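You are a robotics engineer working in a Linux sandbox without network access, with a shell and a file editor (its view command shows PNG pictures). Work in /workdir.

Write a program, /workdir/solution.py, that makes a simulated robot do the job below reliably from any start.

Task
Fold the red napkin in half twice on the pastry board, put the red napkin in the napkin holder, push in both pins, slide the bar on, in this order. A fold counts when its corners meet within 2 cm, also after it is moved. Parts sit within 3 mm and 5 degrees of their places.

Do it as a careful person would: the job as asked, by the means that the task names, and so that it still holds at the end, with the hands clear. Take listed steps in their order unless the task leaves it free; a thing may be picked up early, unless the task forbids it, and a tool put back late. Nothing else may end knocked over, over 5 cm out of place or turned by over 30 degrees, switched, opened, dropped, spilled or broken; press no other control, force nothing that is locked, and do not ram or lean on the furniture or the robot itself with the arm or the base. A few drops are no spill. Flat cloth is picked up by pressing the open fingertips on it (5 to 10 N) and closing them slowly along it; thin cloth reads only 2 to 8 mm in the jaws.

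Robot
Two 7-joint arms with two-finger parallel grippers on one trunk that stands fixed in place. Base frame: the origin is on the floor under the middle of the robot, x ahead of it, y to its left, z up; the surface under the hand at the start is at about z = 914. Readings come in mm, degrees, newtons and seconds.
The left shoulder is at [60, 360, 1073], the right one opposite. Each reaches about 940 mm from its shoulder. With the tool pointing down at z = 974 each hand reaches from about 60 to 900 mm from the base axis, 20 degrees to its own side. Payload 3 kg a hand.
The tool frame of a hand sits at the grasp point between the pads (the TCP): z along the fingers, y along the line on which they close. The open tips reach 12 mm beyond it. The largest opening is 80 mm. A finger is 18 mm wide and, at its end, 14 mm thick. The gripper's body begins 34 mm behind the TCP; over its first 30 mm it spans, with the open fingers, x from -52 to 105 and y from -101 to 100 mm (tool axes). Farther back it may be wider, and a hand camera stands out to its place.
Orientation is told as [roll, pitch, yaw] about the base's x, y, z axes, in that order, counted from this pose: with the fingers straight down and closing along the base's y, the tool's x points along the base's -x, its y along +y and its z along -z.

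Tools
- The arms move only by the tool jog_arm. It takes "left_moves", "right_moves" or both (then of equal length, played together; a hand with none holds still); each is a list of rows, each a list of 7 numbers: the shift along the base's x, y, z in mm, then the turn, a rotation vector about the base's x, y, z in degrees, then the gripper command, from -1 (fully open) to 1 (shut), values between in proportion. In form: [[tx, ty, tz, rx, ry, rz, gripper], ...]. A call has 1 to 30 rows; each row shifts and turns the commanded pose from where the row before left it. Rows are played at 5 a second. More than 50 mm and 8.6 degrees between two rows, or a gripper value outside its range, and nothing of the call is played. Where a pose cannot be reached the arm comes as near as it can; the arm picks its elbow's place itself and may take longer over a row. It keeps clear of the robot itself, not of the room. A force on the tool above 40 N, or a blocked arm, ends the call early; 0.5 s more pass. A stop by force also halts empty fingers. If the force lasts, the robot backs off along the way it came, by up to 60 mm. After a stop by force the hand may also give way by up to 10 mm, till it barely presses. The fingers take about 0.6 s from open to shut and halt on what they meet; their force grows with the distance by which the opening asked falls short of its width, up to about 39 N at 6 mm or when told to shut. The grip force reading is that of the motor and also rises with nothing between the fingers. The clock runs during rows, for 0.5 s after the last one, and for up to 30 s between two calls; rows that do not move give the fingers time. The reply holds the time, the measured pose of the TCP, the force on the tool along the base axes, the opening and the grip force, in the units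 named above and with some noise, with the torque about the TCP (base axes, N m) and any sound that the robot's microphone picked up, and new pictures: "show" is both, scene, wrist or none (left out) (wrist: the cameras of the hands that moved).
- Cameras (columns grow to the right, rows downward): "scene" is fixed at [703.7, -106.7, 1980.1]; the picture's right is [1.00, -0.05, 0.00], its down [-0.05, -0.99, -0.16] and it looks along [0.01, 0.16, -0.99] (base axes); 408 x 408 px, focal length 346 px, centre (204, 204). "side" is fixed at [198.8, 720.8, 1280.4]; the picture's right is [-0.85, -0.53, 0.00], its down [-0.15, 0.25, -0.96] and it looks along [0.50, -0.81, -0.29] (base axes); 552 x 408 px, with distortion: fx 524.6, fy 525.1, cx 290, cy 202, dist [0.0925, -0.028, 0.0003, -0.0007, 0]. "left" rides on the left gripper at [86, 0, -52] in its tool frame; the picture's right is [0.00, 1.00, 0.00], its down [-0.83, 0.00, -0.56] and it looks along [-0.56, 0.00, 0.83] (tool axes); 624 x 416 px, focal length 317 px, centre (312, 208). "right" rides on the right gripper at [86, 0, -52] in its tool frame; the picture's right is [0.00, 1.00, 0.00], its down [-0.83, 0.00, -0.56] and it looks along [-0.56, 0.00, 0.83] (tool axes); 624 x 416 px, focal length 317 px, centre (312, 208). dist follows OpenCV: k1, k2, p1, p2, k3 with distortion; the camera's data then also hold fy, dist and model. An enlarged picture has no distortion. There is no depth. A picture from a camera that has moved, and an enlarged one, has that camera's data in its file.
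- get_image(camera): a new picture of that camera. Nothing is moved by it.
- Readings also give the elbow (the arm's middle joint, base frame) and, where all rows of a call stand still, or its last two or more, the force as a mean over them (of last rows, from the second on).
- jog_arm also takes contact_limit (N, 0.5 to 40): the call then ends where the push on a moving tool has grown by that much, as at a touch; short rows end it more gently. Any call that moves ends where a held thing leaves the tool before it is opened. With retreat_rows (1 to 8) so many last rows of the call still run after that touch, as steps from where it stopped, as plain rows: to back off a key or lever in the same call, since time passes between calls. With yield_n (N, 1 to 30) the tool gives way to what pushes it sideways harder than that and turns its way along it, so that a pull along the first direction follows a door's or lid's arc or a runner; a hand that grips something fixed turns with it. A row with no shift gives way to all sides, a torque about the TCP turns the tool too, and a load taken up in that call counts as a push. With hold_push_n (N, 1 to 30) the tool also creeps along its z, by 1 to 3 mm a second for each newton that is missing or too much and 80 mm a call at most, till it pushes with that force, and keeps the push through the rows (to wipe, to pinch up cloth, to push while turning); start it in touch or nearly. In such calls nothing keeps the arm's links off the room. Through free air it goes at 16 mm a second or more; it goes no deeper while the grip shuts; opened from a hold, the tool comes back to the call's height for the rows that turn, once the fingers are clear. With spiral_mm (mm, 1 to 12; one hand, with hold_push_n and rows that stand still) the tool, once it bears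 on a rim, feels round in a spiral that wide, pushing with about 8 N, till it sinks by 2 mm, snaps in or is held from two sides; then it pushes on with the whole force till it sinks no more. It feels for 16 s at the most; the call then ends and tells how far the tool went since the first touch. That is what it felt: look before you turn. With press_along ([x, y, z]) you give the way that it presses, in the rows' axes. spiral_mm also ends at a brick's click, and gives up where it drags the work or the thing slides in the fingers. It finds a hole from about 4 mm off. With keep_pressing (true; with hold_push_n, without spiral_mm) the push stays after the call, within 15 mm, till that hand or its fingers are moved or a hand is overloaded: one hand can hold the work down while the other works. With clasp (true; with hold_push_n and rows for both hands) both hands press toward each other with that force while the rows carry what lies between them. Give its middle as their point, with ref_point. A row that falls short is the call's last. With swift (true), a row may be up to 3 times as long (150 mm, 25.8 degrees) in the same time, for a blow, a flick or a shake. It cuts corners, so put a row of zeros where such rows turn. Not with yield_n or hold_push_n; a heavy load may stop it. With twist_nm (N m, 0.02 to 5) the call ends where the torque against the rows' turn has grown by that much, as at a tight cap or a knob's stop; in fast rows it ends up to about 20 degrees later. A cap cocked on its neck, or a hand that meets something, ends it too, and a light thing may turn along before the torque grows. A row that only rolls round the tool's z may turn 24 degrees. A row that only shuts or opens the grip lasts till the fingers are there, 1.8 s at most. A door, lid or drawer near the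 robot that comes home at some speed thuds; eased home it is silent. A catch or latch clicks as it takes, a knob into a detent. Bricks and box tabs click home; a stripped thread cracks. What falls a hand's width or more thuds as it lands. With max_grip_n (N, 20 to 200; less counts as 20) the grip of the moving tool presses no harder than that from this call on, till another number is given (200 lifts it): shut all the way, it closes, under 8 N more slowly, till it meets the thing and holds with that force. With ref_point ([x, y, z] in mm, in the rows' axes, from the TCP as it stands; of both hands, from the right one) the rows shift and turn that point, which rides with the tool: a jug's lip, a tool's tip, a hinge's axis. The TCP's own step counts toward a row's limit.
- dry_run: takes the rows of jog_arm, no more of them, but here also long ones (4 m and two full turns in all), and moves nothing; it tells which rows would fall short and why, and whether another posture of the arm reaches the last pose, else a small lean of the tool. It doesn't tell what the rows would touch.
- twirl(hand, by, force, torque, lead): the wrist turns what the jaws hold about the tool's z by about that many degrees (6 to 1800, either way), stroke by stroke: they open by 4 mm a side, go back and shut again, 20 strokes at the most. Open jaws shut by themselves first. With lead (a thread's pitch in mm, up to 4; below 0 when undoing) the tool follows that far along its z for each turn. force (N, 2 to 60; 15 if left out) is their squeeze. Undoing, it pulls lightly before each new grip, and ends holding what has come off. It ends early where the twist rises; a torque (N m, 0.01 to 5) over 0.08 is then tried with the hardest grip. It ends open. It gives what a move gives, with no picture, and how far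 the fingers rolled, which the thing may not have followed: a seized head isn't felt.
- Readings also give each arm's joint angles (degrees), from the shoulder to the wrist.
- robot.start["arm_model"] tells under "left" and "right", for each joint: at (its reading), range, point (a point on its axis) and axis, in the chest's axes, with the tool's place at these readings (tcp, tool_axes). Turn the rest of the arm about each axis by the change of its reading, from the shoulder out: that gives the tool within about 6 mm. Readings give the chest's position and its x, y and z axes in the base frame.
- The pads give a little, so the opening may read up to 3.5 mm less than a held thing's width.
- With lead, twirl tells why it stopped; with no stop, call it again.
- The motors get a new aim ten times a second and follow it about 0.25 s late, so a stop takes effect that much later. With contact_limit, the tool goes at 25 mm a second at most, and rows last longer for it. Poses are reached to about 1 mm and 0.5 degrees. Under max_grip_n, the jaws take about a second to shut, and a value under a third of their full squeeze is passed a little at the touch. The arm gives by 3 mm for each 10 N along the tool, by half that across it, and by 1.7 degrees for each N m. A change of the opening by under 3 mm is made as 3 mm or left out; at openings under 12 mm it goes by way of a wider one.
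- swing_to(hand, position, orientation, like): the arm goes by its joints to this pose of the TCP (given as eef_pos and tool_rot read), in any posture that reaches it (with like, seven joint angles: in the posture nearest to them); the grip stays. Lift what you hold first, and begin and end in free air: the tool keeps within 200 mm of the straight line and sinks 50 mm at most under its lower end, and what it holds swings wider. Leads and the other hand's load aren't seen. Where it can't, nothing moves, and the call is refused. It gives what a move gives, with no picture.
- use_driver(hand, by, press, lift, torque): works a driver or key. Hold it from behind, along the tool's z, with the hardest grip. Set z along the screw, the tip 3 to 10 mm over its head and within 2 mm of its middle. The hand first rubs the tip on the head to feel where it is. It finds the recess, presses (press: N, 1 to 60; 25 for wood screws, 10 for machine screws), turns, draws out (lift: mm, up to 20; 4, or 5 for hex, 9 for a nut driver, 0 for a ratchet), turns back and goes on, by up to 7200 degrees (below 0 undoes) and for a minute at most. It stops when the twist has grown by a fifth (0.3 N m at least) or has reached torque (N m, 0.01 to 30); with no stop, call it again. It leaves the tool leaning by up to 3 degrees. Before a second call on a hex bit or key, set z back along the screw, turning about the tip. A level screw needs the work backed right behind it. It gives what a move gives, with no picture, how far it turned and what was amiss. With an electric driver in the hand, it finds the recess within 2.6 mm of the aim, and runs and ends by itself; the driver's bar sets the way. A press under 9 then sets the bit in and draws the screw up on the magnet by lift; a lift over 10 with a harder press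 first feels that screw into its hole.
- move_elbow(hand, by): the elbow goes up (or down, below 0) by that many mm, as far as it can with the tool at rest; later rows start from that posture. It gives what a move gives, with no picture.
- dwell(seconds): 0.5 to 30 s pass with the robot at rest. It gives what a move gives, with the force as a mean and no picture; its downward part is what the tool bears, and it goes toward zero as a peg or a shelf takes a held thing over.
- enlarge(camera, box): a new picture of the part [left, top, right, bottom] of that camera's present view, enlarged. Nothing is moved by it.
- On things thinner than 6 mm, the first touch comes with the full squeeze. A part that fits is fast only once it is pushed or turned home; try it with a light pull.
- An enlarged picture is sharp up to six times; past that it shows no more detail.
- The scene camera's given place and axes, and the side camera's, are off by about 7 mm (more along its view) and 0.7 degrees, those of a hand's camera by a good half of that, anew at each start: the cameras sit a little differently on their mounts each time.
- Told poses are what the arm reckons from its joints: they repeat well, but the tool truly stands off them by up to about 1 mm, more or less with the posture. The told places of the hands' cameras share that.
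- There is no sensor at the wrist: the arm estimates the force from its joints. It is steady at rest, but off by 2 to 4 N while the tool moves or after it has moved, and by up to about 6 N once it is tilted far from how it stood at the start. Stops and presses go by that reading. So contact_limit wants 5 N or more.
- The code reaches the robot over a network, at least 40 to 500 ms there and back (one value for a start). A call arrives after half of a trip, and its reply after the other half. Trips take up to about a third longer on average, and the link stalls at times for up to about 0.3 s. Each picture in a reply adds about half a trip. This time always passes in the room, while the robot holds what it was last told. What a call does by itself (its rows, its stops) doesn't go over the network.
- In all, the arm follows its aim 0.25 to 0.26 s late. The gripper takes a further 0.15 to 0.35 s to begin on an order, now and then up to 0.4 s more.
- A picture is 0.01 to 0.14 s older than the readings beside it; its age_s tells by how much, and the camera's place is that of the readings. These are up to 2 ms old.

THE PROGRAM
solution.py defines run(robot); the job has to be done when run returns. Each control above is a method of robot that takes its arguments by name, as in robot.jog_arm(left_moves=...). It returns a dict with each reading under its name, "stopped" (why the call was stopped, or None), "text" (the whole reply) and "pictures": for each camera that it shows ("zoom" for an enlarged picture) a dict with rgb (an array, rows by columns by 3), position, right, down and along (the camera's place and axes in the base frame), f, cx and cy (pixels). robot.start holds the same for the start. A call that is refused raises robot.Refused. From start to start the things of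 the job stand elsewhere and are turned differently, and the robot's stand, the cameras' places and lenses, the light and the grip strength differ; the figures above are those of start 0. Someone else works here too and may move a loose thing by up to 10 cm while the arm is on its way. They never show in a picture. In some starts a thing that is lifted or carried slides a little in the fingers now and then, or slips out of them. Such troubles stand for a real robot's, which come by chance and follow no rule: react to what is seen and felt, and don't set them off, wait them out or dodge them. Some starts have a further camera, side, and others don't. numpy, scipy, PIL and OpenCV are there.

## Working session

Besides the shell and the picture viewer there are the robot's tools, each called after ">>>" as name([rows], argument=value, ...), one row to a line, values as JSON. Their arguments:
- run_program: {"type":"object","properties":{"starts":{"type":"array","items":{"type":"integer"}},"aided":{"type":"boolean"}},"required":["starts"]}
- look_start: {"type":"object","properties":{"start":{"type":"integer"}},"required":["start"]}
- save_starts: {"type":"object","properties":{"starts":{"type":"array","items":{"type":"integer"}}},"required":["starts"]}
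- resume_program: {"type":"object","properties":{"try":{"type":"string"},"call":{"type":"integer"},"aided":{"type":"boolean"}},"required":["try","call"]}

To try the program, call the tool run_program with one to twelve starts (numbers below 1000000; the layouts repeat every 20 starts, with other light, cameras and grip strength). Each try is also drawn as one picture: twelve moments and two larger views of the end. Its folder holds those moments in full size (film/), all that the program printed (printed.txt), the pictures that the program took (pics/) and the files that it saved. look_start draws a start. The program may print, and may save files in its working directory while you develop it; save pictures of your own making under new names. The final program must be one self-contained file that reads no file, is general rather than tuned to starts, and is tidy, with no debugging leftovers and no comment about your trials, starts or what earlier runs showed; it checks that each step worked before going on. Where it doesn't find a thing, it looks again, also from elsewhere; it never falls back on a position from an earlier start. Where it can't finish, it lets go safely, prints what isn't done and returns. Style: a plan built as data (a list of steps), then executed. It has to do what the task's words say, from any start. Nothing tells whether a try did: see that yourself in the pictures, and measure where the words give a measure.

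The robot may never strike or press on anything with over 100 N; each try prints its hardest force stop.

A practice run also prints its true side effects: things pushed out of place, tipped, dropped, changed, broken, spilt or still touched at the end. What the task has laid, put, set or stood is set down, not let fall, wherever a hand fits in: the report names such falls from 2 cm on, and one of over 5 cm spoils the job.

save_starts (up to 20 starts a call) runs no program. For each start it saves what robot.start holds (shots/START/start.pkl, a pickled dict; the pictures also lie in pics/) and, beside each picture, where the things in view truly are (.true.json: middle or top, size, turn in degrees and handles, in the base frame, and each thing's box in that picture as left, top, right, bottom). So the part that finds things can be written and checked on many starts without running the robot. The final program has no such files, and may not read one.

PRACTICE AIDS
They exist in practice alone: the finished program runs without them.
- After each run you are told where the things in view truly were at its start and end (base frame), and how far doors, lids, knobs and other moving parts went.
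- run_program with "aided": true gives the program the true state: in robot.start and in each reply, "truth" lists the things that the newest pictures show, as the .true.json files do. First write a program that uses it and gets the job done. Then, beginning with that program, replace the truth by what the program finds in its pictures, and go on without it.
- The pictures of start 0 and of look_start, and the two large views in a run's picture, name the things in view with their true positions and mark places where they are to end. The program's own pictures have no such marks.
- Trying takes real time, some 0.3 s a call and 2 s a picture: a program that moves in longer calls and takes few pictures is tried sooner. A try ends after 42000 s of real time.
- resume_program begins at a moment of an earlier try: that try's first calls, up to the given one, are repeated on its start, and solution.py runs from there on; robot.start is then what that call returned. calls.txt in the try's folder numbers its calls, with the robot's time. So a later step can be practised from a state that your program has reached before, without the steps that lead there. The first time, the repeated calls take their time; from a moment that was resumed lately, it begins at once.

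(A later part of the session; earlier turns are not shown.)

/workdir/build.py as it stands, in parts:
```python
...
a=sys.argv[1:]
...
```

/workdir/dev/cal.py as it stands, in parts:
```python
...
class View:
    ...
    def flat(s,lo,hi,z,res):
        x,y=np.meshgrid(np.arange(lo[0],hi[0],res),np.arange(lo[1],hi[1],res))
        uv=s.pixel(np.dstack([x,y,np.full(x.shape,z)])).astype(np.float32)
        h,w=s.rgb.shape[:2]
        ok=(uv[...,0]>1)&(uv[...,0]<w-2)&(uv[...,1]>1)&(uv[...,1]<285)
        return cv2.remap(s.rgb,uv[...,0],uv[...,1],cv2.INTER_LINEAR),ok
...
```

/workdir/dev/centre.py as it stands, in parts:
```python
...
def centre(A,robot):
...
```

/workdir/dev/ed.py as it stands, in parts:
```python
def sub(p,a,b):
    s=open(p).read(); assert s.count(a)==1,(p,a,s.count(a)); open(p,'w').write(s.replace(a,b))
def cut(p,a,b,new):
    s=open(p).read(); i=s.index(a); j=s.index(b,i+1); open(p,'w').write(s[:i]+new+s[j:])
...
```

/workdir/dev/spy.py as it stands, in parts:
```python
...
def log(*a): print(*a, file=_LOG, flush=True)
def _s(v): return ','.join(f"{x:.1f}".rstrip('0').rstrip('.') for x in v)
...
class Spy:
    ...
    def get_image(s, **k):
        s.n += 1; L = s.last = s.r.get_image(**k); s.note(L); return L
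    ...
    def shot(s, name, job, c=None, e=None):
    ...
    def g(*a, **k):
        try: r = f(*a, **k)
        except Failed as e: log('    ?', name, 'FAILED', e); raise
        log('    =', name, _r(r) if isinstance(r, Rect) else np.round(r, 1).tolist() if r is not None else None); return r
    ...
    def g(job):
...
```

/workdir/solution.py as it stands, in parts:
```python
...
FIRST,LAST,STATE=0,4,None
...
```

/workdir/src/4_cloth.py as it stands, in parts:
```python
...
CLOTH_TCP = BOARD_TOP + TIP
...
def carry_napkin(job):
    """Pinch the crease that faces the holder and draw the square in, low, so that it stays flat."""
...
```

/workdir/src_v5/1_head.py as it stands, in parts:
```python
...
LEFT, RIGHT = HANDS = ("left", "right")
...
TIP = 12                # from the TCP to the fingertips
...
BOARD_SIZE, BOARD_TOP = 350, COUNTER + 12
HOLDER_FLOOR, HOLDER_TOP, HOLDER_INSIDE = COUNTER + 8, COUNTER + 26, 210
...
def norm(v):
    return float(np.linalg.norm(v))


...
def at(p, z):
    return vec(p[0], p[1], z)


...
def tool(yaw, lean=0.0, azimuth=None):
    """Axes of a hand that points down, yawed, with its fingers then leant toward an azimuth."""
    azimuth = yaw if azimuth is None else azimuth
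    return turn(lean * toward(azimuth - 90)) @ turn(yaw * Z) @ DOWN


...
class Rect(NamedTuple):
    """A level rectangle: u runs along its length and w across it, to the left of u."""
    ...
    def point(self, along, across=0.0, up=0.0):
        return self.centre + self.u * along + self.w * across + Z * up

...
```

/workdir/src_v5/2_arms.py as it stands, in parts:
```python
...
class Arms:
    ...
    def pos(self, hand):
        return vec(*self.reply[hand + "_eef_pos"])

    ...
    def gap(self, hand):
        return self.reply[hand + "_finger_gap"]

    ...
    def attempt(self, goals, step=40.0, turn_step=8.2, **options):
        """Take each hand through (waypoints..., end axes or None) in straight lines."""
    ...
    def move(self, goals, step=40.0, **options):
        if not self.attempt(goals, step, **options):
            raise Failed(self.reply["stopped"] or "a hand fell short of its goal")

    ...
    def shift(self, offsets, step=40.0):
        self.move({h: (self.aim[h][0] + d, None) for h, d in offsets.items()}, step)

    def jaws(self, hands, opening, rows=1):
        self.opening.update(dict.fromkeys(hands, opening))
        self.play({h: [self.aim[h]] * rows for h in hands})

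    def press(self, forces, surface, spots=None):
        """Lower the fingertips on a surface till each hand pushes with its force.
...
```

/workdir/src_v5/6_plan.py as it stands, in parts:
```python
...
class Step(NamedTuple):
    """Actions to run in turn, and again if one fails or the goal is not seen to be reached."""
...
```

```bash
cd /workdir && cat build.py dev/vary.py dev/vary0.py dev/spy.py dev/res.py dev/sv.py dev/ed.py grid.py; sed -n '/^def carry_napkin/,/^def centred/p' src_v5/4_cloth.py; ls runs | tail -30
```

```text
"""build.py final | dev [first last [statefile]]"""
import sys,glob
src=''.join(open(f).read() for f in sorted(glob.glob('/workdir/src/[0-9]_*.py')))
a=sys.argv[1:]
if a[0]=='dev':
    st=open(a[3],'rb').read() if len(a)>3 else None
    src+=f"\n\nFIRST,LAST,STATE={a[1] if len(a)>1 else 0},{a[2] if len(a)>2 else 99},{st!r}\n"+open('/workdir/dev/vary.py').read()+open('/workdir/dev/spy.py').read()
compile(src,'solution.py','exec'); open('/workdir/solution.py','w').write(src); print(len(src.splitlines()),'lines')
SHOTS=['fold_once','fold_again','carry_napkin','centre_napkin']
PROBE=[]
TRACE=['find_board','napkin_rect','find_holder','find_checks']
def VARY(key):
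    global CV
    k=[0,1,3,6,7,9,11,13,14,15,17,19].index(key); CV=k%3
    SECOND_LAY[0]=([0,-6][k%2],SECOND_LAY[0][1])
    log('VARY',CV,SECOND_LAY[0][0])
_held=check_held
def check_held(job,hands):
    if job.robot.tag!='fold_once':
        p=job.arms.pos(RIGHT); job.robot.shot(f'p{job.robot.n:03d}',job,at(p,(p[2]+930)/2),100)
        O=np.array(job.robot.nap['own_corners']); log('HELD',job.robot.tag[0],job.arms.gap(RIGHT),'03',_s(O[0]-O[3]),'12',_s(O[1]-O[2]),'32',_s(O[3]-O[2]))
    _held(job,hands)
SHOTS=['fold_once','smooth_corners','turn_strip','fold_again','smooth_top','carry_napkin','centre_napkin']
PROBE=[]
TRACE=['fit_mount','find_board','napkin_rect','napkin_corner','find_holder','upright_pins','exact_socket','find_bar','bar_on_board','lying_pin','find_checks']
def VARY(key): pass


# ======== practice harness
import time, pickle, traceback, sys
np.set_printoptions(precision=1, suppress=True, linewidth=250)
_LOG = open("log.txt", "w")
def log(*a): print(*a, file=_LOG, flush=True)
def _s(v): return ','.join(f"{x:.1f}".rstrip('0').rstrip('.') for x in v)
def _r(r): return None if r is None else f"[{_s(r.centre[:2])} yaw {r.yaw:.1f} {r.length:.0f}x{r.width:.0f}]"
class Spy:
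    def __init__(s, r):
        s.r = r; s.Refused = r.Refused; s.n = 0; s.tag = 'x'; s.seen = {}; s.start = r.start
        if 'left_eef_pos' not in s.start: s.start = r.dwell(seconds=.5)
        s.cams = r.start.get('pictures', {}); s.note(r.start)
        if 'scene' not in s.cams:
            try: s.cams = r.get_image(camera='side')['pictures']
            except Exception: s.cams = r.get_image(camera='scene')['pictures']
    def note(s, L):
        T = {}
        for t in L.get('truth') or []:
            n = t['name']
            if n == 'red napkin': T[n] = ' '.join(_s(c) for c in t['own_corners']) + f" top {t['top_z']} open {t['lies_open']}"; s.nap = t
            elif n in ('brass pin', 'weight bar', 'pin block', 'bottle stopper'): T[n] = T.get(n, '') + f"{_s(t['centre'])} y{t['yaw']} t{t['tilt']}; "
            elif n in ('pastry board', 'napkin holder') and 'top' in t: T[n] = f"{_s(t['top'])} y{t['yaw']}"
        for n, v in T.items():
            if s.seen.get(n) != v: log('      T', n, v)
        s.seen.update(T)
    def get_image(s, **k):
        s.n += 1; L = s.last = s.r.get_image(**k); s.note(L); return L
    def __getattr__(s, name):
        def call(**k):
            s.n += 1; t = time.time(); L = getattr(s.r, name)(**k)
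            hs = [h for h in HANDS if h + '_moves' in k] or HANDS
            if 'left_eef_pos' in L:
                log(f"  #{s.n} t={L['t']:.1f}/{time.time()-t:.0f}", *[f"| {h[0]} {_s(L[h+'_eef_pos'])} r{_s(np.round(L[h+'_tool_rot']))} F{_s(L[h+'_contact_force'])} g{L[h+'_finger_gap']}" for h in hs], {a: b for a, b in k.items() if 'moves' not in a} or '', L['stopped'] or '')
            for ln in L['text'].splitlines():
                if not ln.startswith(('t:', 'left_', 'right_', 'chest', 'left joints allow', 'right joints allow', 'stops so far', 'hardest press')): log('   >>', ln[:260])
            if s.tag in PROBE and hasattr(s, 'nap') and name == 'jog_arm' and (L['right_finger_gap'] < 20 or s.shut):
                s.get_image(camera='right'); O = np.array(s.nap['own_corners']); log('PROBE', L['right_finger_gap'], ' '.join(_s(c) for c in (O - O[2])))
            s.shut = L.get('right_finger_gap', 80) < 20
            return L
        return call
    def shot(s, name, job, c=None, e=None):
        cam = 'side' if 'side' in s.cams else 'scene'
        if cam not in s.cams: return s.get_image(camera='scene')
        p = s.cams[cam]; zs = (920, 960) if c is None else (c[2] - e / 2, c[2] + e / 2); c = job.napkin.centre if c is None else c; e = e or max(job.napkin.length, job.napkin.width) / 2 + 25
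        d = np.array([[c[0] + x, c[1] + y, z] for x in (-e, e) for y in (-e, e) for z in zs]) - p['position']; z = d @ p['along']
        uv = np.c_[p['cx'] + p['f'] * (d @ p['right']) / z, p['cy'] + p['f'] * (d @ p['down']) / z]; h, w = p['rgb'].shape[:2]
        box = [int(x) for x in (*np.clip(uv.min(0), 0, [w - 20, h - 20]), *np.clip(uv.max(0), 20, [w, h]))]
        s.n += 1; L = s.r.enlarge(camera=cam, box=box); s.note(L)
        cv2.imwrite(f's_{name}.png', L['pictures']['zoom']['rgb'][:, :, ::-1])
_view = Job.view
def _v(job, hand):
    v = _view(job, hand); s = job.robot; name = f"v{s.n:03d}_{s.tag}_{hand[0]}"; log('    view', name)
    cv2.imwrite(name + '.png', v.rgb[:, :, ::-1])
    pickle.dump(dict(args=(s.last['pictures'][hand], job.arms.pose(hand), job.arms.gap(hand), job.mount[hand], job.stone[hand]), truth=s.last.get('truth'), board=job.board and tuple(job.board), holder=job.holder and tuple(job.holder)), open(name + '.pkl', 'wb'))
    return v
Job.view = _v
def _trace(name):
    f = globals()[name]
    def g(*a, **k):
        try: r = f(*a, **k)
        except Failed as e: log('    ?', name, 'FAILED', e); raise
        log('    =', name, _r(r) if isinstance(r, Rect) else np.round(r, 1).tolist() if r is not None else None); return r
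    globals()[name] = g
for _n in TRACE: _trace(_n)
def _wrap(action):
    name = getattr(action, '__name__', None) or action.func.__name__
    def g(job):
        s = job.robot; s.tag = name; log('ACT', name); _save(job)
        try:
            r = action(job)
            if isinstance(r, (bool, np.bool_)): log('GOAL', name, r, _r(job.napkin))
            return r
        except Exception as e: log('FAIL', name, repr(e), '' if isinstance(e, Failed) else traceback.format_exc()); raise
        finally:
            if name in SHOTS and job.napkin is not None and hasattr(s, 'nap'):
                s.shot(name, job); O = np.array(s.nap['own_corners'])
                D = np.linalg.norm(O[:, None] - O, axis=2)
                log('RES', name, f"03 {_s(O[0]-O[3])} 12 {_s(O[1]-O[2])}" if D.max() > 100 else f"spread {D.max():.0f} " + ' '.join(_s(c) for c in (O - O[2])))
    return g
_carry = carry_out
def _save(job):
    pickle.dump({k: (('R',) + tuple(v) if isinstance(v, Rect) else v) for k, v in vars(job).items() if k not in ('robot', 'arms', 'surveyed')}, open(f'state_{job.robot.n}.pkl', 'wb'))
def carry_out(job, step):
    log('STEP', step.name, 'call', job.robot.n)
    return _carry(job, step._replace(actions=[_wrap(a) for a in step.actions], mend=[_wrap(a) for a in step.mend], goal=step.goal and _wrap(step.goal)))
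_run = run
def run(robot):
    global PLAN
    B = [t['top'] for t in robot.start.get('truth') or [] if t['name'] == 'pastry board' and 'top' in t]
    key = int(np.argmin(np.linalg.norm(np.array([(809,14),(807,-32),(792,6),(743,17),(716,43),(730,24),(807,-38),(784,-22),(794,11),(714,13),(730,17),(736,26),(786,19),(763,-20),(817,-31),(754,20),(787,7),(742,14),(775,18),(768,18)]) - B[0][:2], axis=1))) if B else 0
    t0 = time.time(); VARY(key)
    if STATE:
        init = Job.__init__
        def again(job, r):
            init(job, r); vars(job).update({k: Rect(*v[1:]) if isinstance(v, tuple) and v[0] == 'R' else v for k, v in pickle.loads(STATE).items()})
        Job.__init__ = again
    PLAN = globals().get('TEST') or PLAN[FIRST:LAST]
    _run(Spy(robot)); log('END real', round(time.time() - t0))
import re,glob,sys
for d in sorted(glob.glob(sys.argv[1])):
    o=[]
    for l in open(d+'/log.txt'):
        w=l.split()
        if l.startswith('VARY'): o.append(' '.join(w[1:]))
        elif l.startswith('FAIL'): o.append('FAIL '+l.split('(')[1][1:22])
        elif l.startswith('RES') and (len(sys.argv)<3 or w[1] in sys.argv[2:]):
            n=''.join(x[0] for x in w[1].split('_'))
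            o.append(f"{n} {w[3]} {w[5]}" if w[2]=='03' else f"{n} [{w[3]}] {w[4]} {w[5]} {w[7]}")
    print(d[5:].replace('_start','/'),' | '.join(o))
"""sv.py glob ncols k [out]: the k-th survey of each run"""
import sys
exec(open('/workdir/dev/top.py').read())
ims=[]; n=int(sys.argv[2]); k=int(sys.argv[3])
for d in sorted(glob.glob(sys.argv[1])):
    g=[f for f in sorted(glob.glob(d+'/v*.pkl')) if 'measures' in f or 'survey' in f or 'lies_' in f][2*k:2*k+2]
    if len(g)==2:
        vs=[load(f) for f in g]; ims.append(top_img(vs,true(vs[0],'red napkin')[0]['centre'],[(340,340),(190,340),(220,220)][min(k,2)],cell=0.9))
sheet(ims,n,*sys.argv[4:])
def sub(p,a,b):
    s=open(p).read(); assert s.count(a)==1,(p,a,s.count(a)); open(p,'w').write(s.replace(a,b))
def cut(p,a,b,new):
    s=open(p).read(); i=s.index(a); j=s.index(b,i+1); open(p,'w').write(s[:i]+new+s[j:])
H,A,V,C,P,L,S=['/workdir/'+x for x in ('src/1_head.py','src/2_arms.py','src/3_vision.py','src/4_cloth.py','src/5_parts.py','src/6_plan.py','dev/spy.py')]
import sys,cv2,numpy as np,os
out,nc=sys.argv[1],int(sys.argv[2]); fs=sys.argv[3:]
W=int(os.environ.get('W',624)); H=int(os.environ.get('H',W*2//3))
ims=[]
for f in fs:
    im=cv2.imread(f); s=min(W/im.shape[1],H/im.shape[0]); im=cv2.resize(im,None,fx=s,fy=s,interpolation=cv2.INTER_AREA)
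    c=np.zeros((H,W,3),np.uint8); c[:im.shape[0],:im.shape[1]]=im[:H,:W]
    lab=os.path.basename(f)[:-4]
    if os.environ.get('D'): lab=f.split('/')[1].split('_')[-1]+' '+lab
    cv2.putText(c,lab,(3,14),0,.5,(0,255,255),1); ims.append(c)
while len(ims)%nc: ims.append(np.zeros((H,W,3),np.uint8))
cv2.imwrite(out,np.vstack([np.hstack(ims[i:i+nc]) for i in range(0,len(ims),nc)]))
def carry_napkin(job):
    """Pinch the crease that faces the holder and draw the square in, low, so that it stays flat."""
    arms, napkin, holder = job.arms, job.napkin, job.holder
    opening, inset = 48, 16
    spot = napkin.point(0, inset - napkin.width / 2)
    arms.opening[RIGHT] = opening
    arms.move({RIGHT: (at(spot, CLOTH_TCP + 60), tool(napkin.yaw, 2.5, napkin.yaw + 90))})
    arms.press({RIGHT: 8}, BOARD_TOP)
    arms.jaws([RIGHT], 0, rows=2)
    arms.move({RIGHT: (arms.aim[RIGHT][0] + 42 * Z - 10 * napkin.w, None)}, step=12)
    check_held(job, [RIGHT])
    end = holder.point(0, inset + opening / 2 - napkin.width / 2)
    arms.move({RIGHT: (at(end + 110 * holder.w, CLOTH_TCP + 40),
                       at(end, HOLDER_FLOOR + TIP + 5), tool(holder.yaw))}, step=16)
    check_held(job, [RIGHT])
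    arms.jaws([RIGHT], 70)
    arms.shift({RIGHT: 50 * Z}, step=20)


def centred_in_holder(job):
032_start31
032_start33
032_start34
032_start35
032_start37
032_start39
033_start20
033_start21
033_start23
033_start26
033_start27
033_start29
033_start31
033_start33
033_start34
033_start35
033_start37
033_start39
034_start20
034_start21
034_start23
034_start26
034_start27
034_start29
034_start31
034_start33
034_start34
034_start35
034_start37
034_start39
```

```bash
cd /workdir && python3 dev/res.py 'runs/033*'; python3 dev/res.py 'runs/034*'; ls runs/034_start23; cat runs/034_start23/log.txt | sed -n '/ACT fold_again/,$p' | cut -c1-200 | head -90
```

```text
033/20 0 shallow | fo -3,2,0 -3,3,0 | fa [13] -7,10,2 -10,9,0 -5,8,2 | cn [17] -8,7,2 -10,6,1 -2,-9,2
033/21 1 steep | fo -4,2,0 -3,2,0 | fa [44] 1,44,1 -3,44,0 4,44,2 | cn [8] 1,3,1 -5,5,0 3,4,2
033/23 2 shallow | fo -3,2,0 -3,3,0 | fa [15] -7,12,2 -10,11,0 -2,6,3 | cn [17] -7,9,2 -9,8,1 -3,-8,2
033/26 0 steep | fo -4,1,0 -2,2,0 | fa [19] -4,18,2 -8,16,0 0,17,3 | cn [7] -1,2,2 -6,4,0 0,2,3
033/27 1 shallow | fo -4,4,0 -3,5,0 | fa [61] 23,57,0 21,55,0 31,52,0 | cn [64] 51,0,3 49,-1,2 62,-17,2
033/29 2 steep | fo -3,1,0 -3,2,0 | fa [15] -9,12,2 -10,11,1 -7,12,3 | cn [15] -8,7,2 -8,5,1 -6,-8,3
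033/31 0 shallow | fo -4,2,0 -4,3,0 | fa [13] -3,13,2 -8,10,1 -5,11,3 | cn [14] -8,11,2 -9,9,1 -10,1,3
033/33 1 steep | fo -4,2,0 -3,3,0 | fa [20] -5,19,1 -9,18,0 -2,17,1 | cn [15] -3,8,2 -6,7,1 2,-5,3
033/34 2 shallow | fo -4,2,-1 -3,3,0 | fa [13] -4,9,2 -9,9,1 -2,7,3 | cn [18] -3,5,4 -7,6,2 2,-10,3
033/35 0 steep | fo -3,1,0 -3,3,0 | fa [39] -1,25,0 -5,23,0 -1,39,0 | cn [16] -8,14,2 -9,13,1 -5,4,3
033/37 1 shallow | fo -3,1,0 -4,2,0 | fa [19] -4,17,0 -9,17,-1 -2,16,1 | cn [19] -5,10,7 -11,11,6 1,-3,2
033/39 2 steep | fo -3,1,0 -4,3,0 | fa [16] -7,14,2 -6,10,0 -4,15,3 | cn [16] -7,14,2 -4,9,0 -3,-2,2
034/20 0 0 | fo -5,1,-1 -3,4,0 | fa [42] -1,42,1 -7,14,0 14,18,1 | FAIL the napkin does not l | fa [42] -1,42,1 -7,14,0 14,18,1 | FAIL the napkin does not l | fa [42] -1,42,1 -7,14,0 14,18,1
034/21 1 -6 | fo -5,3,0 -2,3,0 | fa [7] -5,4,2 -5,2,1 0,2,3 | cn [5] -2,1,2 -3,-1,1 2,0,3
034/23 2 0 | fo -3,3,-1 -3,4,0 | fa [8] -5,5,2 -7,4,1 -2,5,3 | cn [24] -4,1,2 -5,1,1 4,-21,3
034/26 0 -6 | fo -64,9,0 0,17,0 | fa [58] -57,13,2 -17,2,0 -5,6,0 | cn [54] -53,8,2 -16,0,1 -15,-14,2
034/27 1 0 | fo -4,4,0 -2,5,0 | fa [11] -8,7,2 -6,5,1 -1,3,2 | cn [17] -7,2,2 -5,0,1 1,-13,3
034/29 2 -6 | fo -2,1,-1 -2,2,0 | fa [11] 2,10,2 -7,9,0 1,10,3 | cn [22] 2,1,2 -5,1,1 5,-19,2
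034/31 0 0 | fo -3,1,0 -4,3,0 | fa [7] -1,4,2 -6,3,1 0,3,3 | FAIL stopped in row 2  | cn [14] -1,5,2 -6,4,1 1,-8,3 | cn [27] -1,2,3 -4,0,1 2,-24,-3
034/33 1 -6 | fo -4,2,0 -4,3,0 | fa [19] -8,12,2 -14,13,0 -7,12,3 | cn [94] -4,-70,-4 -11,8,-2 -3,-86,-3
034/34 2 0 | fo -3,2,-1 -3,3,0 | fa [11] -7,7,2 -9,6,1 -4,5,3 | FAIL stopped in row 2  | cn [17] -6,8,2 -8,6,1 -2,-9,3 | FAIL stopped in row 2  | cn [28] -6,6,2 -8,5,1 -8,-22,3 | cn [30] -3,0,2 -5,0,1 2,-29,4
034/35 0 -6 | fo -2,2,0 -2,4,0 | fa [14] -6,11,2 -9,10,1 -6,12,3 | cn [18] -6,10,2 -8,8,1 -5,-8,3
034/37 1 0 | fo -3,1,0 -4,3,0 | fa [20] -8,16,1 -12,16,0 -6,14,2 | cn [91] -10,13,2 -14,13,0 0,-77,4
034/39 2 -6 | fo -3,2,0 -3,3,0 | fa [10] -5,7,2 -8,6,1 -3,6,2 | cn [27] -4,4,2 -6,3,1 1,-23,3
calls.txt
film
film.png
log.txt
pics
printed.txt
s_carry_napkin.png
s_fold_again.png
s_fold_once.png
s_p038.png
s_p040.png
s_p042.png
s_p057.png
s_p059.png
s_p061.png
solution.py
state_0.pkl
state_12.pkl
state_15.pkl
state_28.pkl
state_31.pkl
state_46.pkl
state_49.pkl
state_51.pkl
v002_calibrate_l.pkl
v002_calibrate_l.png
v003_calibrate_r.pkl
v003_calibrate_r.png
v005_calibrate_l.pkl
v005_calibrate_l.png
v006_calibrate_r.pkl
v006_calibrate_r.png
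v008_calibrate_l.pkl
v008_calibrate_l.png
v009_calibrate_r.pkl
v009_calibrate_r.png
v011_calibrate_l.pkl
v011_calibrate_l.png
v012_calibrate_r.pkl
v012_calibrate_r.png
v014_measures_l.pkl
v014_measures_l.png
v015_measures_r.pkl
v015_measures_r.png
v030_measures_l.pkl
v030_measures_l.png
v031_measures_r.pkl
v031_measures_r.png
v048_measures_l.pkl
v048_measures_l.png
v049_measures_r.pkl
v049_measures_r.png
v051_look_for_holder_r.pkl
v051_look_for_holder_r.png
ACT fold_again
  #32 t=46.7/7 | l 600.9,328.8,1091.3 r-0,-0,-90 F2.2,0.2,-0.5 g80.0 | r 682.9,25.5,985 r0,0,1 F1.9,0.3,0.6 g79.6  
  #33 t=47.7/3 | r 682.5,25.4,944.4 r0,0,1 F-0.1,0.4,-0.1 g79.6  
  #34 t=49.0/7 | r 683.2,25.5,939.9 r0,0,1 F-2.4,-0.7,9.2 g79.6  
  #35 t=54.7/47 | r 683.5,25.5,939.9 r0,-0,1 F-0.8,-0.2,8.2 g27.8  
  #36 t=56.0/14 | r 683,25.5,948.1 r0,0,1 F0.3,-0.2,-0.9 g27.6  
  #37 t=57.2/17 | r 683,25.3,948.8 r0,0,1 F1.5,0.3,1.3 g2.4  
  #38 t=59.9/48 | r 682.8,24.9,1058 r0,0,1 F0.9,0.4,-1.3 g2.4  
      T red napkin 756,44,927 757,2,927 759,-13,927 758,42,928 top 1068.0 open 0.13
HELD f 2.4 03 -2,2,-1 12 -2,15,0 32 -1,55,1
  #40 t=63.4/71 | r 662.3,6.4,1053.6 r0,0,1 F0.4,0.5,-0.7 g2.4  
      T red napkin 738,38,927 734,37,927 740,31,927 738,34,929 top 1063.0 open 0.1
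HELD f 2.4 03 0,4,-2 12 -6,6,0 32 -2,3,2
  #42 t=67.2/47 | r 663.4,-118.7,946.6 r12,0,1 F1.3,1.4,2.4 g2.4  
      T red napkin 730,8,929 728,8,928 734,3,927 733,7,929 top 956.0 open 0.24
HELD f 2.4 03 -3,1,0 12 -6,5,1 32 -1,4,2
  #44 t=68.9/19 | r 664.1,-118.4,945.7 r12,0,1 F0.2,2,2 g49.6  
  #45 t=70.3/14 | r 663.5,-130.1,995.1 r12,0,1 F-0.2,0.9,-0.6 g49.8  
      T red napkin 729,2,929 727,1,928 734,-3,927 732,2,930 top 940.0 open 0.26
      T pastry board 742,11,926 y-89.0
RES fold_again spread 8 -5,5,2 -7,4,1 0,0,0 -2,5,3
ACT measures
  #47 t=74.1/9 | l 700.8,130.3,1131.3 r-0,-0,-90 F0.8,-2.2,-2.2 g80.0 | r 699.5,-129,1129.1 r-0,0,90 F0.2,-0.9,-1 g80.0  
    view v048_measures_l
    view v049_measures_r
    = find_board [740.2,11.4 yaw 1.5 350x350]
    = napkin_rect [660.7,-75.9 yaw 3.2 149x152]
GOAL measures True [660.7,-75.9 yaw 3.2 149x152]
STEP put the napkin in the holder call 49
ACT survey
ACT look_for_holder
  #50 t=77.3/7 | l 600.4,330.2,1091.4 r0,-0,-90 F-0.6,-1.7,0 g80.0 | r 689.4,-369.7,1094.6 r-0,-0,90 F0.6,-0.2,-0.1 g80.0  
    view v051_look_for_holder_r
    = find_holder [689,-299 yaw 0.5 210x210]
ACT carry_napkin
  #52 t=80.6/7 | r 663.4,-127,996.6 r2,0,3 F0,-1.1,1.3 g60.0  
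  #53 t=81.9/4 | r 663.6,-126.8,944 r2,0,3 F-0.4,-2,-0.3 g60.0  
  #54 t=83.1/8 | r 663.6,-126.5,939.5 r2,0,3 F-2.2,-1.3,9.2 g60.0  
  #55 t=86.7/38 | r 664.2,-127.8,939.8 r4,-0,3 F1.5,-0.2,1.6 g18.8  stopped in row 12 (right hand): the held thing left the tool; the commanded pose is now the measured one
   >> stopped in row 12 (right hand): the held thing left the tool; the commanded pose is now the measured one
  #56 t=87.8/11 | r 663.7,-128,946.3 r4,-0,3 F-0.9,-0.1,-1 g18.6  
  #57 t=89.0/11 | r 664.3,-127.4,948.8 r4,-0,3 F-0.9,0.6,2.6 g2.4  
      T red napkin 730,1,929 729,0,928 735,-5,927 732,-19,930 top 964.0 open 0.24
      T pastry board 746,22,926 y-90.0
HELD c 2.4 03 -2,20,-1 12 -6,5,1 32 -3,-14,3
  #59 t=90.7/14 | r 665.4,-152.3,978 r4,-0,3 F1.1,1.5,-1.7 g2.2  
      T red napkin 728,-34,929 727,-35,928 734,-38,927 732,-56,930 top 993.0 open 0.22
HELD c 2.2 03 -4,22,-1 12 -7,3,1 32 -2,-18,3
  #61 t=94.4/50 | r 689.7,-329.7,944.5 r0,-0,1 F0,2.6,6.2 g2.6  
      T red napkin 757,-200,925 756,-200,924 761,-201,923 760,-224,926 top 959.0 open 0.24
HELD c 2.6 03 -3,24,-1 12 -5,1,1 32 -1,-23,3
  #63 t=96.7/20 | r 690.2,-329.8,944.4 r0,0,1 F-0.5,0.4,1.2 g70.0  
  #64 t=98.0/2 | r 689.1,-329.8,991.5 r0,0,0 F1.2,0.4,-1.4 g70.0  
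      T red napkin 756,-205,925 755,-205,924 760,-206,923 764,-227,926 top 946.0 open 0.26
RES carry_napkin spread 24 -4,1,2 -5,1,1 0,0,0 4,-21,3
END real 739
```

```bash
cd /workdir && for d in runs/034*; do echo -n "$d "; grep -B3 'RES fold_again' $d/log.txt | grep 'T red' | head -1 | sed 's/.*top/top/' | tr '\n' ' '; grep 'STEP put the napkin' $d/log.txt | tr '\n' ' '; ls $d/state_* | sed 's/.*state_//;s/.pkl//' | sort -n | tr '\n' ' '; echo; done; D=1 W=300 python3 grid.py v/g.png 4 runs/034*/s_fold_again.png && echo ok
```

```text
runs/034_start20 top 954.0 open 0.28 0 12 15 28 31 46 49 54 57 62 
runs/034_start21 top 938.0 open 0.26 STEP put the napkin in the holder call 47 0 12 15 26 29 44 47 49 
runs/034_start23 top 940.0 open 0.26 STEP put the napkin in the holder call 49 0 12 15 28 31 46 49 51 
runs/034_start26 top 953.0 open 0.26 STEP put the napkin in the holder call 50 0 12 18 29 32 47 50 52 
runs/034_start27 top 944.0 open 0.26 STEP put the napkin in the holder call 48 0 12 15 26 29 45 48 50 
runs/034_start29 top 943.0 open 0.26 STEP put the napkin in the holder call 47 0 12 15 25 28 44 47 49 
runs/034_start31 top 939.0 open 0.26 STEP put the napkin in the holder call 48 0 12 15 26 29 45 48 50 61 64 66 
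runs/034_start33 top 945.0 open 0.26 STEP put the napkin in the holder call 48 0 12 15 25 28 45 48 50 
runs/034_start34 top 937.0 open 0.26 STEP put the napkin in the holder call 47 0 12 15 25 28 44 47 49 60 63 65 76 79 81 
runs/034_start35 top 942.0 open 0.26 STEP put the napkin in the holder call 48 0 12 15 27 30 45 48 50 
runs/034_start37 top 944.0 open 0.27 STEP put the napkin in the holder call 48 0 12 15 26 29 45 48 50 
runs/034_start39 top 939.0 open 0.27 STEP put the napkin in the holder call 48 0 12 15 26 29 45 48 50 
ok
```

View /workdir/v/g.png

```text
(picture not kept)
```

```bash
cd /workdir && sed -n '44,52p' runs/034_start23/calls.txt | cut -c1-160; grep -h "#5[0-9]\|HELD c" runs/034_start21/log.txt | cut -c1-120 | head -12
```

```text
44 68.9 s jog_arm
45 70.3 s jog_arm
46 70.5 s enlarge
47 74.1 s jog_arm
48 74.3 s get_image
49 74.5 s get_image
50 77.3 s jog_arm
51 77.5 s get_image
52 80.6 s jog_arm
  #50 t=84.0/8 | r 732.5,-143.8,997 r0,0,4 F1.2,-0.6,1.2 g80.0  
  #51 t=85.4/6 | r 733,-144,943.8 r0,0,4 F1,0.5,2 g80.0  
  #52 t=86.8/12 | r 733.1,-143.4,941.2 r-0,-0,4 F0.1,-0.7,12.6 g80.0  
  #53 t=90.9/43 | r 733.8,-143.7,941.1 r-0,-0,4 F1.9,-1.6,12.5 g27.2  
  #54 t=92.4/13 | r 732.7,-143.1,948 r-0,0,4 F0.6,0.7,0.3 g26.8  
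  #55 t=93.7/13 | r 733.2,-142.7,949.8 r-0,0,4 F-0.4,0.7,4 g4.4  
HELD c 4.4 03 -5,3,-1 12 -6,1,1 32 -1,0,3
  #57 t=95.7/26 | r 734.2,-168,977 r-0,0,4 F-0.1,0.1,0.9 g4.4  
HELD c 4.4 03 -6,3,-1 12 -6,2,0 32 1,1,2
  #59 t=100.0/56 | r 689.7,-379.7,942.1 r0,-0,0 F0.4,1.1,5.3 g4.4  
HELD c 4.4 03 -4,2,-1 12 -3,-1,1 32 2,-1,3
```

```bash
cd /workdir && python3 - <<'E'
exec(open('dev/ed.py').read())
sub('build.py',"st=open(a[3],'rb').read() if len(a)>3 else None","st=[open(f,'rb').read() for f in a[3:]]")
sub(S,"""            init(job, r); vars(job).update({k: Rect(*v[1:]) if isinstance(v, tuple) and v[0] == 'R' else v for k, v in pickle.loads(STATE).items()})""",
"""            sts = [{k: Rect(*v[1:]) if isinstance(v, tuple) and v[0] == 'R' else v for k, v in pickle.loads(b).items()} for b in STATE]
            if len(sts) > 1:
                r.get_image(camera='scene'); sts.sort(key=lambda q: norm(q['napkin'].centre[:2] - r.nap['centre'][:2]))
            init(job, r); vars(job).update(sts[0])""")
cut(C,'def carry_napkin','def centred_in_holder','''def carry_napkin(job):
    """Take the crease that faces the holder and draw the square in, low, so that it stays flat.

    One finger holds the layers down while the other turns the crease up against it.
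    """
    arms, napkin, holder = job.arms, job.napkin, job.holder
    opening, flap = 48, 30
    pinned = napkin.point(0, flap - napkin.width / 2)
    arms.opening[RIGHT] = opening
    arms.move({RIGHT: (at(pinned - opening / 2 * napkin.w, CLOTH_TCP + 60), tool(napkin.yaw))})
    touch = arms.press({RIGHT: 5}, BOARD_TOP + 3)[RIGHT]
    arms.attempt({RIGHT: (at(pinned - 8 * napkin.w, arms.aim[RIGHT][0][2]), None)}, 2, open_to=16)
    arms.move({RIGHT: (at(pinned - 6 * napkin.w, touch + 2), None)})
    arms.jaws([RIGHT], 0)
    check_held(job, [RIGHT])
    arms.move({RIGHT: (at(arms.aim[RIGHT][0] - 25 * napkin.w, CLOTH_TCP + 40), None)}, step=12)
    check_held(job, [RIGHT])
    end = holder.point(0, 20 - napkin.width / 2)
    arms.move({RIGHT: (at(end + 110 * holder.w, CLOTH_TCP + 40), at(end + 30 * holder.w, CLOTH_TCP + 25),
                       at(end, HOLDER_FLOOR + TIP + 7), tool(holder.yaw))}, step=16)
    check_held(job, [RIGHT])
    arms.jaws([RIGHT], 70)
    arms.shift({RIGHT: 50 * Z}, step=20)
    job.napkin = napkin._replace(centre=holder.centre)


''')
E
cat > dev/vary.py <<'E'
SHOTS=['fold_once','fold_again','carry_napkin','centre_napkin']
PROBE=[]
TRACE=['find_board','napkin_rect','find_holder','find_checks']
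def VARY(key): pass
_held=check_held
def check_held(job,hands):
    if job.robot.tag!='fold_once':
        p=job.arms.pos(RIGHT); job.robot.shot(f'p{job.robot.n:03d}',job,at(p,(p[2]+930)/2),70)
        O=np.array(job.robot.nap['own_corners']); log('HELD',job.robot.tag[0],job.arms.gap(RIGHT),'03',_s(O[0]-O[3]),'12',_s(O[1]-O[2]),'32',_s(O[3]-O[2]))
    _held(job,hands)
TEST=[Step('carry',[carry_napkin])]
E
python3 build.py dev 0 9 runs/034_start23/state_51.pkl runs/034_start34/state_49.pkl runs/034_start37/state_50.pkl
```

```text
1343 lines
```

>>> resume_program(try="034_start34", call=49, aided=true)

```text
start 34: the program ran to its end; ended at 104 s after 16 calls; force stops 0; side effects: none; picture: runs/035_start34/film.png
truly, at the start (base frame, mm): red napkin middle [747.0, -16.0, 926.0], its own corners [[592.0, 119.0, 915.0], [615.0, -165.0, 915.0], [903.0, -152.0, 927.0], [886.0, 140.0, 927.0]], 96% lying open; pastry board top [817.0, -31.0, 926.0], turned -89.0 degrees; napkin holder top [690.0, -350.0, 922.0], turned 0.0 degrees; weight bar middle [666.0, 273.0, 923.0], turned 1.0 degrees; brass pin middle [682.0, 367.0, 946.0], turned -108.0 degrees; brass pin middle [730.0, 351.0, 946.0], turned -108.0 degrees; bottle stopper middle [661.0, 203.0, 924.0], turned -174.0 degrees; pin block middle [706.0, 359.0, 924.0], turned -18.0 degrees; napkin holder middle [690.0, -350.0, 927.0], turned 0.0 degrees
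truly, at the end (base frame, mm): red napkin middle [691.0, -342.0, 925.0], its own corners [[756.0, -263.0, 925.0], [754.0, -265.0, 924.0], [762.0, -269.0, 923.0], [762.0, -279.0, 926.0]], 27% lying open; pastry board top [816.0, -41.0, 926.0], turned -88.0 degrees; napkin holder top [690.0, -350.0, 922.0], turned 0.0 degrees; weight bar middle [666.0, 273.0, 923.0], turned 1.0 degrees; brass pin middle [682.0, 367.0, 946.0], turned -108.0 degrees; brass pin middle [730.0, 351.0, 946.0], turned -108.0 degrees; napkin holder middle [690.0, -350.0, 927.0], turned 0.0 degrees; pin block middle [706.0, 359.0, 924.0], turned -18.0 degrees; bottle stopper middle [661.0, 203.0, 924.0], turned -174.0 degrees; pastry board middle [816.0, -41.0, 920.0], turned -88.0 degrees; tea towel middle [960.0, 451.0, 917.0], its own corners [[793.0, 565.0, 915.0], [795.0, 561.0, 917.0], [802.0, 562.0, 918.0], [807.0, 562.0, 920.0]], 27% lying open
truly, parts that move: cutlery drawer slides from 0 (shut) to 380 (open) mm: 0 at the start, 0 to 0 on the way, 0 at the end; towel drawer slides from 0 (shut) to 380 (open) mm: 0 at the start, 0 to 0 on the way, 0 at the end
Done.
```

```bash
cd /workdir && d=$(ls -d runs/* | tail -1); echo $d; cut -c1-170 $d/log.txt; W=400 python3 grid.py v/g.png 3 $d/s_p*.png $d/s_c*.png && echo ok
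```

```text
runs/035_start34
      T red napkin 809,-51,929 807,-52,928 816,-58,927 812,-53,930 top 937.0 open 0.26
      T pastry board 816,-41,926 y-88.0
      T napkin holder 690,-350,922 y0.0
      T weight bar 666,273,923 y1.0 t0; 
      T brass pin 682,367,946 y-108.0 t0; 730,351,946 y-108.0 t0; 
      T pin block 706,359,924 y-18.0 t0; 
      T bottle stopper 661,203,924 y-174.0 t81; 
STEP carry call 1
ACT carry_napkin
  #2 t=85.3/10 | r 744.4,-196.1,998.3 r-0,0,2 F-1.7,-0.5,0.1 g47.9  
  #3 t=86.7/7 | r 744.3,-195.7,946.2 r-0,0,2 F-1.4,0.2,-0.1 g47.9  
  #4 t=87.9/9 | r 744.8,-195.9,941.1 r0,0,2 F-2.7,0.3,4.1 g47.9  
  #5 t=90.5/30 | r 744.5,-181.1,941.2 r0,-0,2 F-0.5,-2.3,4.8 g15.5  
  #6 t=91.5/14 | r 743.5,-178.4,942.2 r0,0,2 F-2.1,0.1,0.9 g15.1  
  #7 t=93.3/20 | r 743.5,-178.3,942.4 r0,0,2 F-2.1,0,0.9 g10.8  
      T red napkin 810,-52,929 808,-53,928 816,-59,927 813,-54,930 top 943.0 open 0.25
HELD c 10.8 03 -3,2,-1 12 -8,6,1 32 -3,5,3
  #9 t=95.3/16 | r 744.3,-203.1,977.9 r0,0,2 F-0.4,0.2,-0.5 g10.8  
      T red napkin 808,-76,929 806,-78,928 814,-83,927 812,-91,930 top 979.0 open 0.23
HELD c 10.8 03 -4,15,-1 12 -8,5,1 32 -2,-8,3
  #11 t=99.7/42 | r 692,-404.1,941.1 r-0,0,0 F-1.2,0.7,-0.2 g10.8  
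      T red napkin 756,-263,925 754,-265,924 762,-269,923 760,-279,926 top 944.0 open 0.26
HELD c 10.8 03 -4,16,-1 12 -8,4,1 32 -2,-10,3
  #13 t=101.8/11 | r 691.9,-404,941 r-0,0,0 F-0.9,0.5,-0.3 g70.0  
  #14 t=103.2/4 | r 691.6,-403.7,990.8 r-0,0,0 F-0.7,-0.7,0.2 g70.0  
      T red napkin 756,-263,925 754,-265,924 762,-269,923 762,-279,926 top 947.0 open 0.27
RES carry_napkin spread 17 -6,6,2 -8,4,1 0,0,0 0,-10,3
END real 179
ok
```

View /workdir/v/g.png

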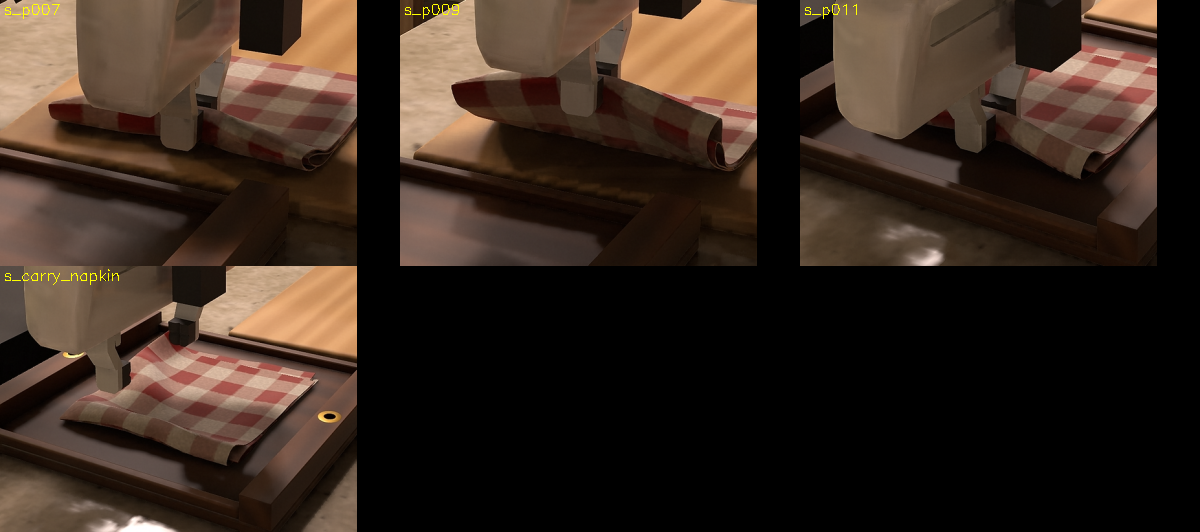

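```bash
cd /workdir && cat > t.sh <<'E'
#!/bin/bash
# t.sh [n]: show the last n tries
for d in $(ls -d runs/* | tail -${1:-1}); do echo $d; grep -h 'HELD\|RES\|FAIL\|stopped\|VARY' $d/log.txt | cut -c1-130; done
D=1 W=300 python3 grid.py v/g.png 4 $(for d in $(ls -d runs/* | tail -${1:-1}); do ls $d/s_p*.png $d/s_c*.png; done) && echo ok
E
chmod +x t.sh; sed -i 's/opening, flap = 48, 30/opening, flap = 70, 55/; s/pinned - 8 \* napkin.w, arms.aim\[RIGHT\]\[0\]\[2\]), None)}, 2, open_to=16/pinned - 10 * napkin.w, arms.aim[RIGHT][0][2]), None)}, 2, open_to=20/; s/pinned - 6 \* napkin.w, touch + 2/pinned - 9 * napkin.w, touch + 2/' src/4_cloth.py; ST="runs/034_start23/state_51.pkl runs/034_start34/state_49.pkl runs/034_start37/state_50.pkl"; echo $ST > st; python3 build.py dev 0 9 $ST
```

```text
1343 lines
```

>>> resume_program(try="034_start34", call=49, aided=true)

```text
start 34: the program ran to its end; ended at 105 s after 16 calls; force stops 0; side effects: none; picture: runs/036_start34/film.png
truly, at the start (base frame, mm): red napkin middle [747.0, -16.0, 926.0], its own corners [[592.0, 119.0, 915.0], [615.0, -165.0, 915.0], [903.0, -152.0, 927.0], [886.0, 140.0, 927.0]], 96% lying open; pastry board top [817.0, -31.0, 926.0], turned -89.0 degrees; napkin holder top [690.0, -350.0, 922.0], turned 0.0 degrees; weight bar middle [666.0, 273.0, 923.0], turned 1.0 degrees; brass pin middle [682.0, 367.0, 946.0], turned -108.0 degrees; brass pin middle [730.0, 351.0, 946.0], turned -108.0 degrees; bottle stopper middle [661.0, 203.0, 924.0], turned -174.0 degrees; pin block middle [706.0, 359.0, 924.0], turned -18.0 degrees; napkin holder middle [690.0, -350.0, 927.0], turned 0.0 degrees
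truly, at the end (base frame, mm): red napkin middle [690.0, -349.0, 926.0], its own corners [[754.0, -267.0, 925.0], [752.0, -269.0, 924.0], [759.0, -273.0, 923.0], [761.0, -296.0, 927.0]], 26% lying open; pastry board top [816.0, -41.0, 926.0], turned -88.0 degrees; napkin holder top [690.0, -350.0, 922.0], turned 0.0 degrees; weight bar middle [666.0, 273.0, 923.0], turned 1.0 degrees; brass pin middle [682.0, 367.0, 946.0], turned -108.0 degrees; brass pin middle [730.0, 351.0, 946.0], turned -108.0 degrees; napkin holder middle [690.0, -350.0, 927.0], turned 0.0 degrees; pin block middle [706.0, 359.0, 924.0], turned -18.0 degrees; bottle stopper middle [661.0, 203.0, 924.0], turned -174.0 degrees; pastry board middle [816.0, -41.0, 920.0], turned -88.0 degrees; tea towel middle [960.0, 451.0, 917.0], its own corners [[793.0, 565.0, 915.0], [795.0, 561.0, 917.0], [802.0, 562.0, 918.0], [807.0, 562.0, 920.0]], 27% lying open
Done.
```

```bash
cd /workdir && cp src/4_cloth.py /tmp/long.py; python3 - <<'E'
exec(open('dev/ed.py').read())
sub(C,'70, 55','30, 16')
sub(C,'pinned - 10 * napkin.w, arms.aim[RIGHT][0][2]), None)}, 2, open_to=20','pinned - 7 * napkin.w, arms.aim[RIGHT][0][2]), None)}, 2, open_to=14')
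sub(C,'pinned - 9 * napkin.w, touch + 2','pinned - 6 * napkin.w, touch - 1')
E
python3 build.py dev 0 9 $(cat st)
```

```text
1343 lines
```

>>> resume_program(try="034_start34", call=49, aided=true)

```text
start 34: the program ran to its end; ended at 102 s after 16 calls; force stops 0; side effects: none; picture: runs/037_start34/film.png
truly, at the start (base frame, mm): red napkin middle [747.0, -16.0, 926.0], its own corners [[592.0, 119.0, 915.0], [615.0, -165.0, 915.0], [903.0, -152.0, 927.0], [886.0, 140.0, 927.0]], 96% lying open; pastry board top [817.0, -31.0, 926.0], turned -89.0 degrees; napkin holder top [690.0, -350.0, 922.0], turned 0.0 degrees; weight bar middle [666.0, 273.0, 923.0], turned 1.0 degrees; brass pin middle [682.0, 367.0, 946.0], turned -108.0 degrees; brass pin middle [730.0, 351.0, 946.0], turned -108.0 degrees; bottle stopper middle [661.0, 203.0, 924.0], turned -174.0 degrees; pin block middle [706.0, 359.0, 924.0], turned -18.0 degrees; napkin holder middle [690.0, -350.0, 927.0], turned 0.0 degrees
truly, at the end (base frame, mm): red napkin middle [691.0, -340.0, 924.0], its own corners [[760.0, -268.0, 925.0], [758.0, -269.0, 924.0], [765.0, -274.0, 923.0], [763.0, -269.0, 926.0]], 25% lying open; pastry board top [816.0, -41.0, 926.0], turned -88.0 degrees; napkin holder top [690.0, -350.0, 922.0], turned 0.0 degrees; weight bar middle [666.0, 273.0, 923.0], turned 1.0 degrees; brass pin middle [682.0, 367.0, 946.0], turned -108.0 degrees; brass pin middle [730.0, 351.0, 946.0], turned -108.0 degrees; napkin holder middle [690.0, -350.0, 927.0], turned 0.0 degrees; pin block middle [706.0, 359.0, 924.0], turned -18.0 degrees; bottle stopper middle [661.0, 203.0, 924.0], turned -174.0 degrees; pastry board middle [816.0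, -41.0, 920.0], turned -88.0 degrees; tea towel middle [960.0, 451.0, 917.0], its own corners [[793.0, 565.0, 915.0], [795.0, 561.0, 917.0], [802.0, 562.0, 918.0], [807.0, 562.0, 920.0]], 27% lying open
Done.
```

```bash
cd /workdir && ./t.sh 2
```

```text
runs/036_start34
HELD c 2.3 03 -5,21,-1 12 -8,6,1 32 -1,-14,3
HELD c 2.3 03 -4,27,-2 12 -7,5,1 32 -1,-20,4
HELD c 2.3 03 -4,29,-2 12 -7,4,1 32 -1,-24,4
RES carry_napkin spread 30 -5,6,2 -7,4,1 0,0,0 2,-23,4
runs/037_start34
HELD c 2.9 03 -3,2,-1 12 -8,6,1 32 -3,5,3
HELD c 2.9 03 -3,2,-1 12 -8,5,1 32 -3,5,3
HELD c 2.9 03 -3,1,-1 12 -7,5,1 32 -2,5,3
RES carry_napkin spread 9 -5,6,2 -7,5,1 0,0,0 -2,5,3
ok
```

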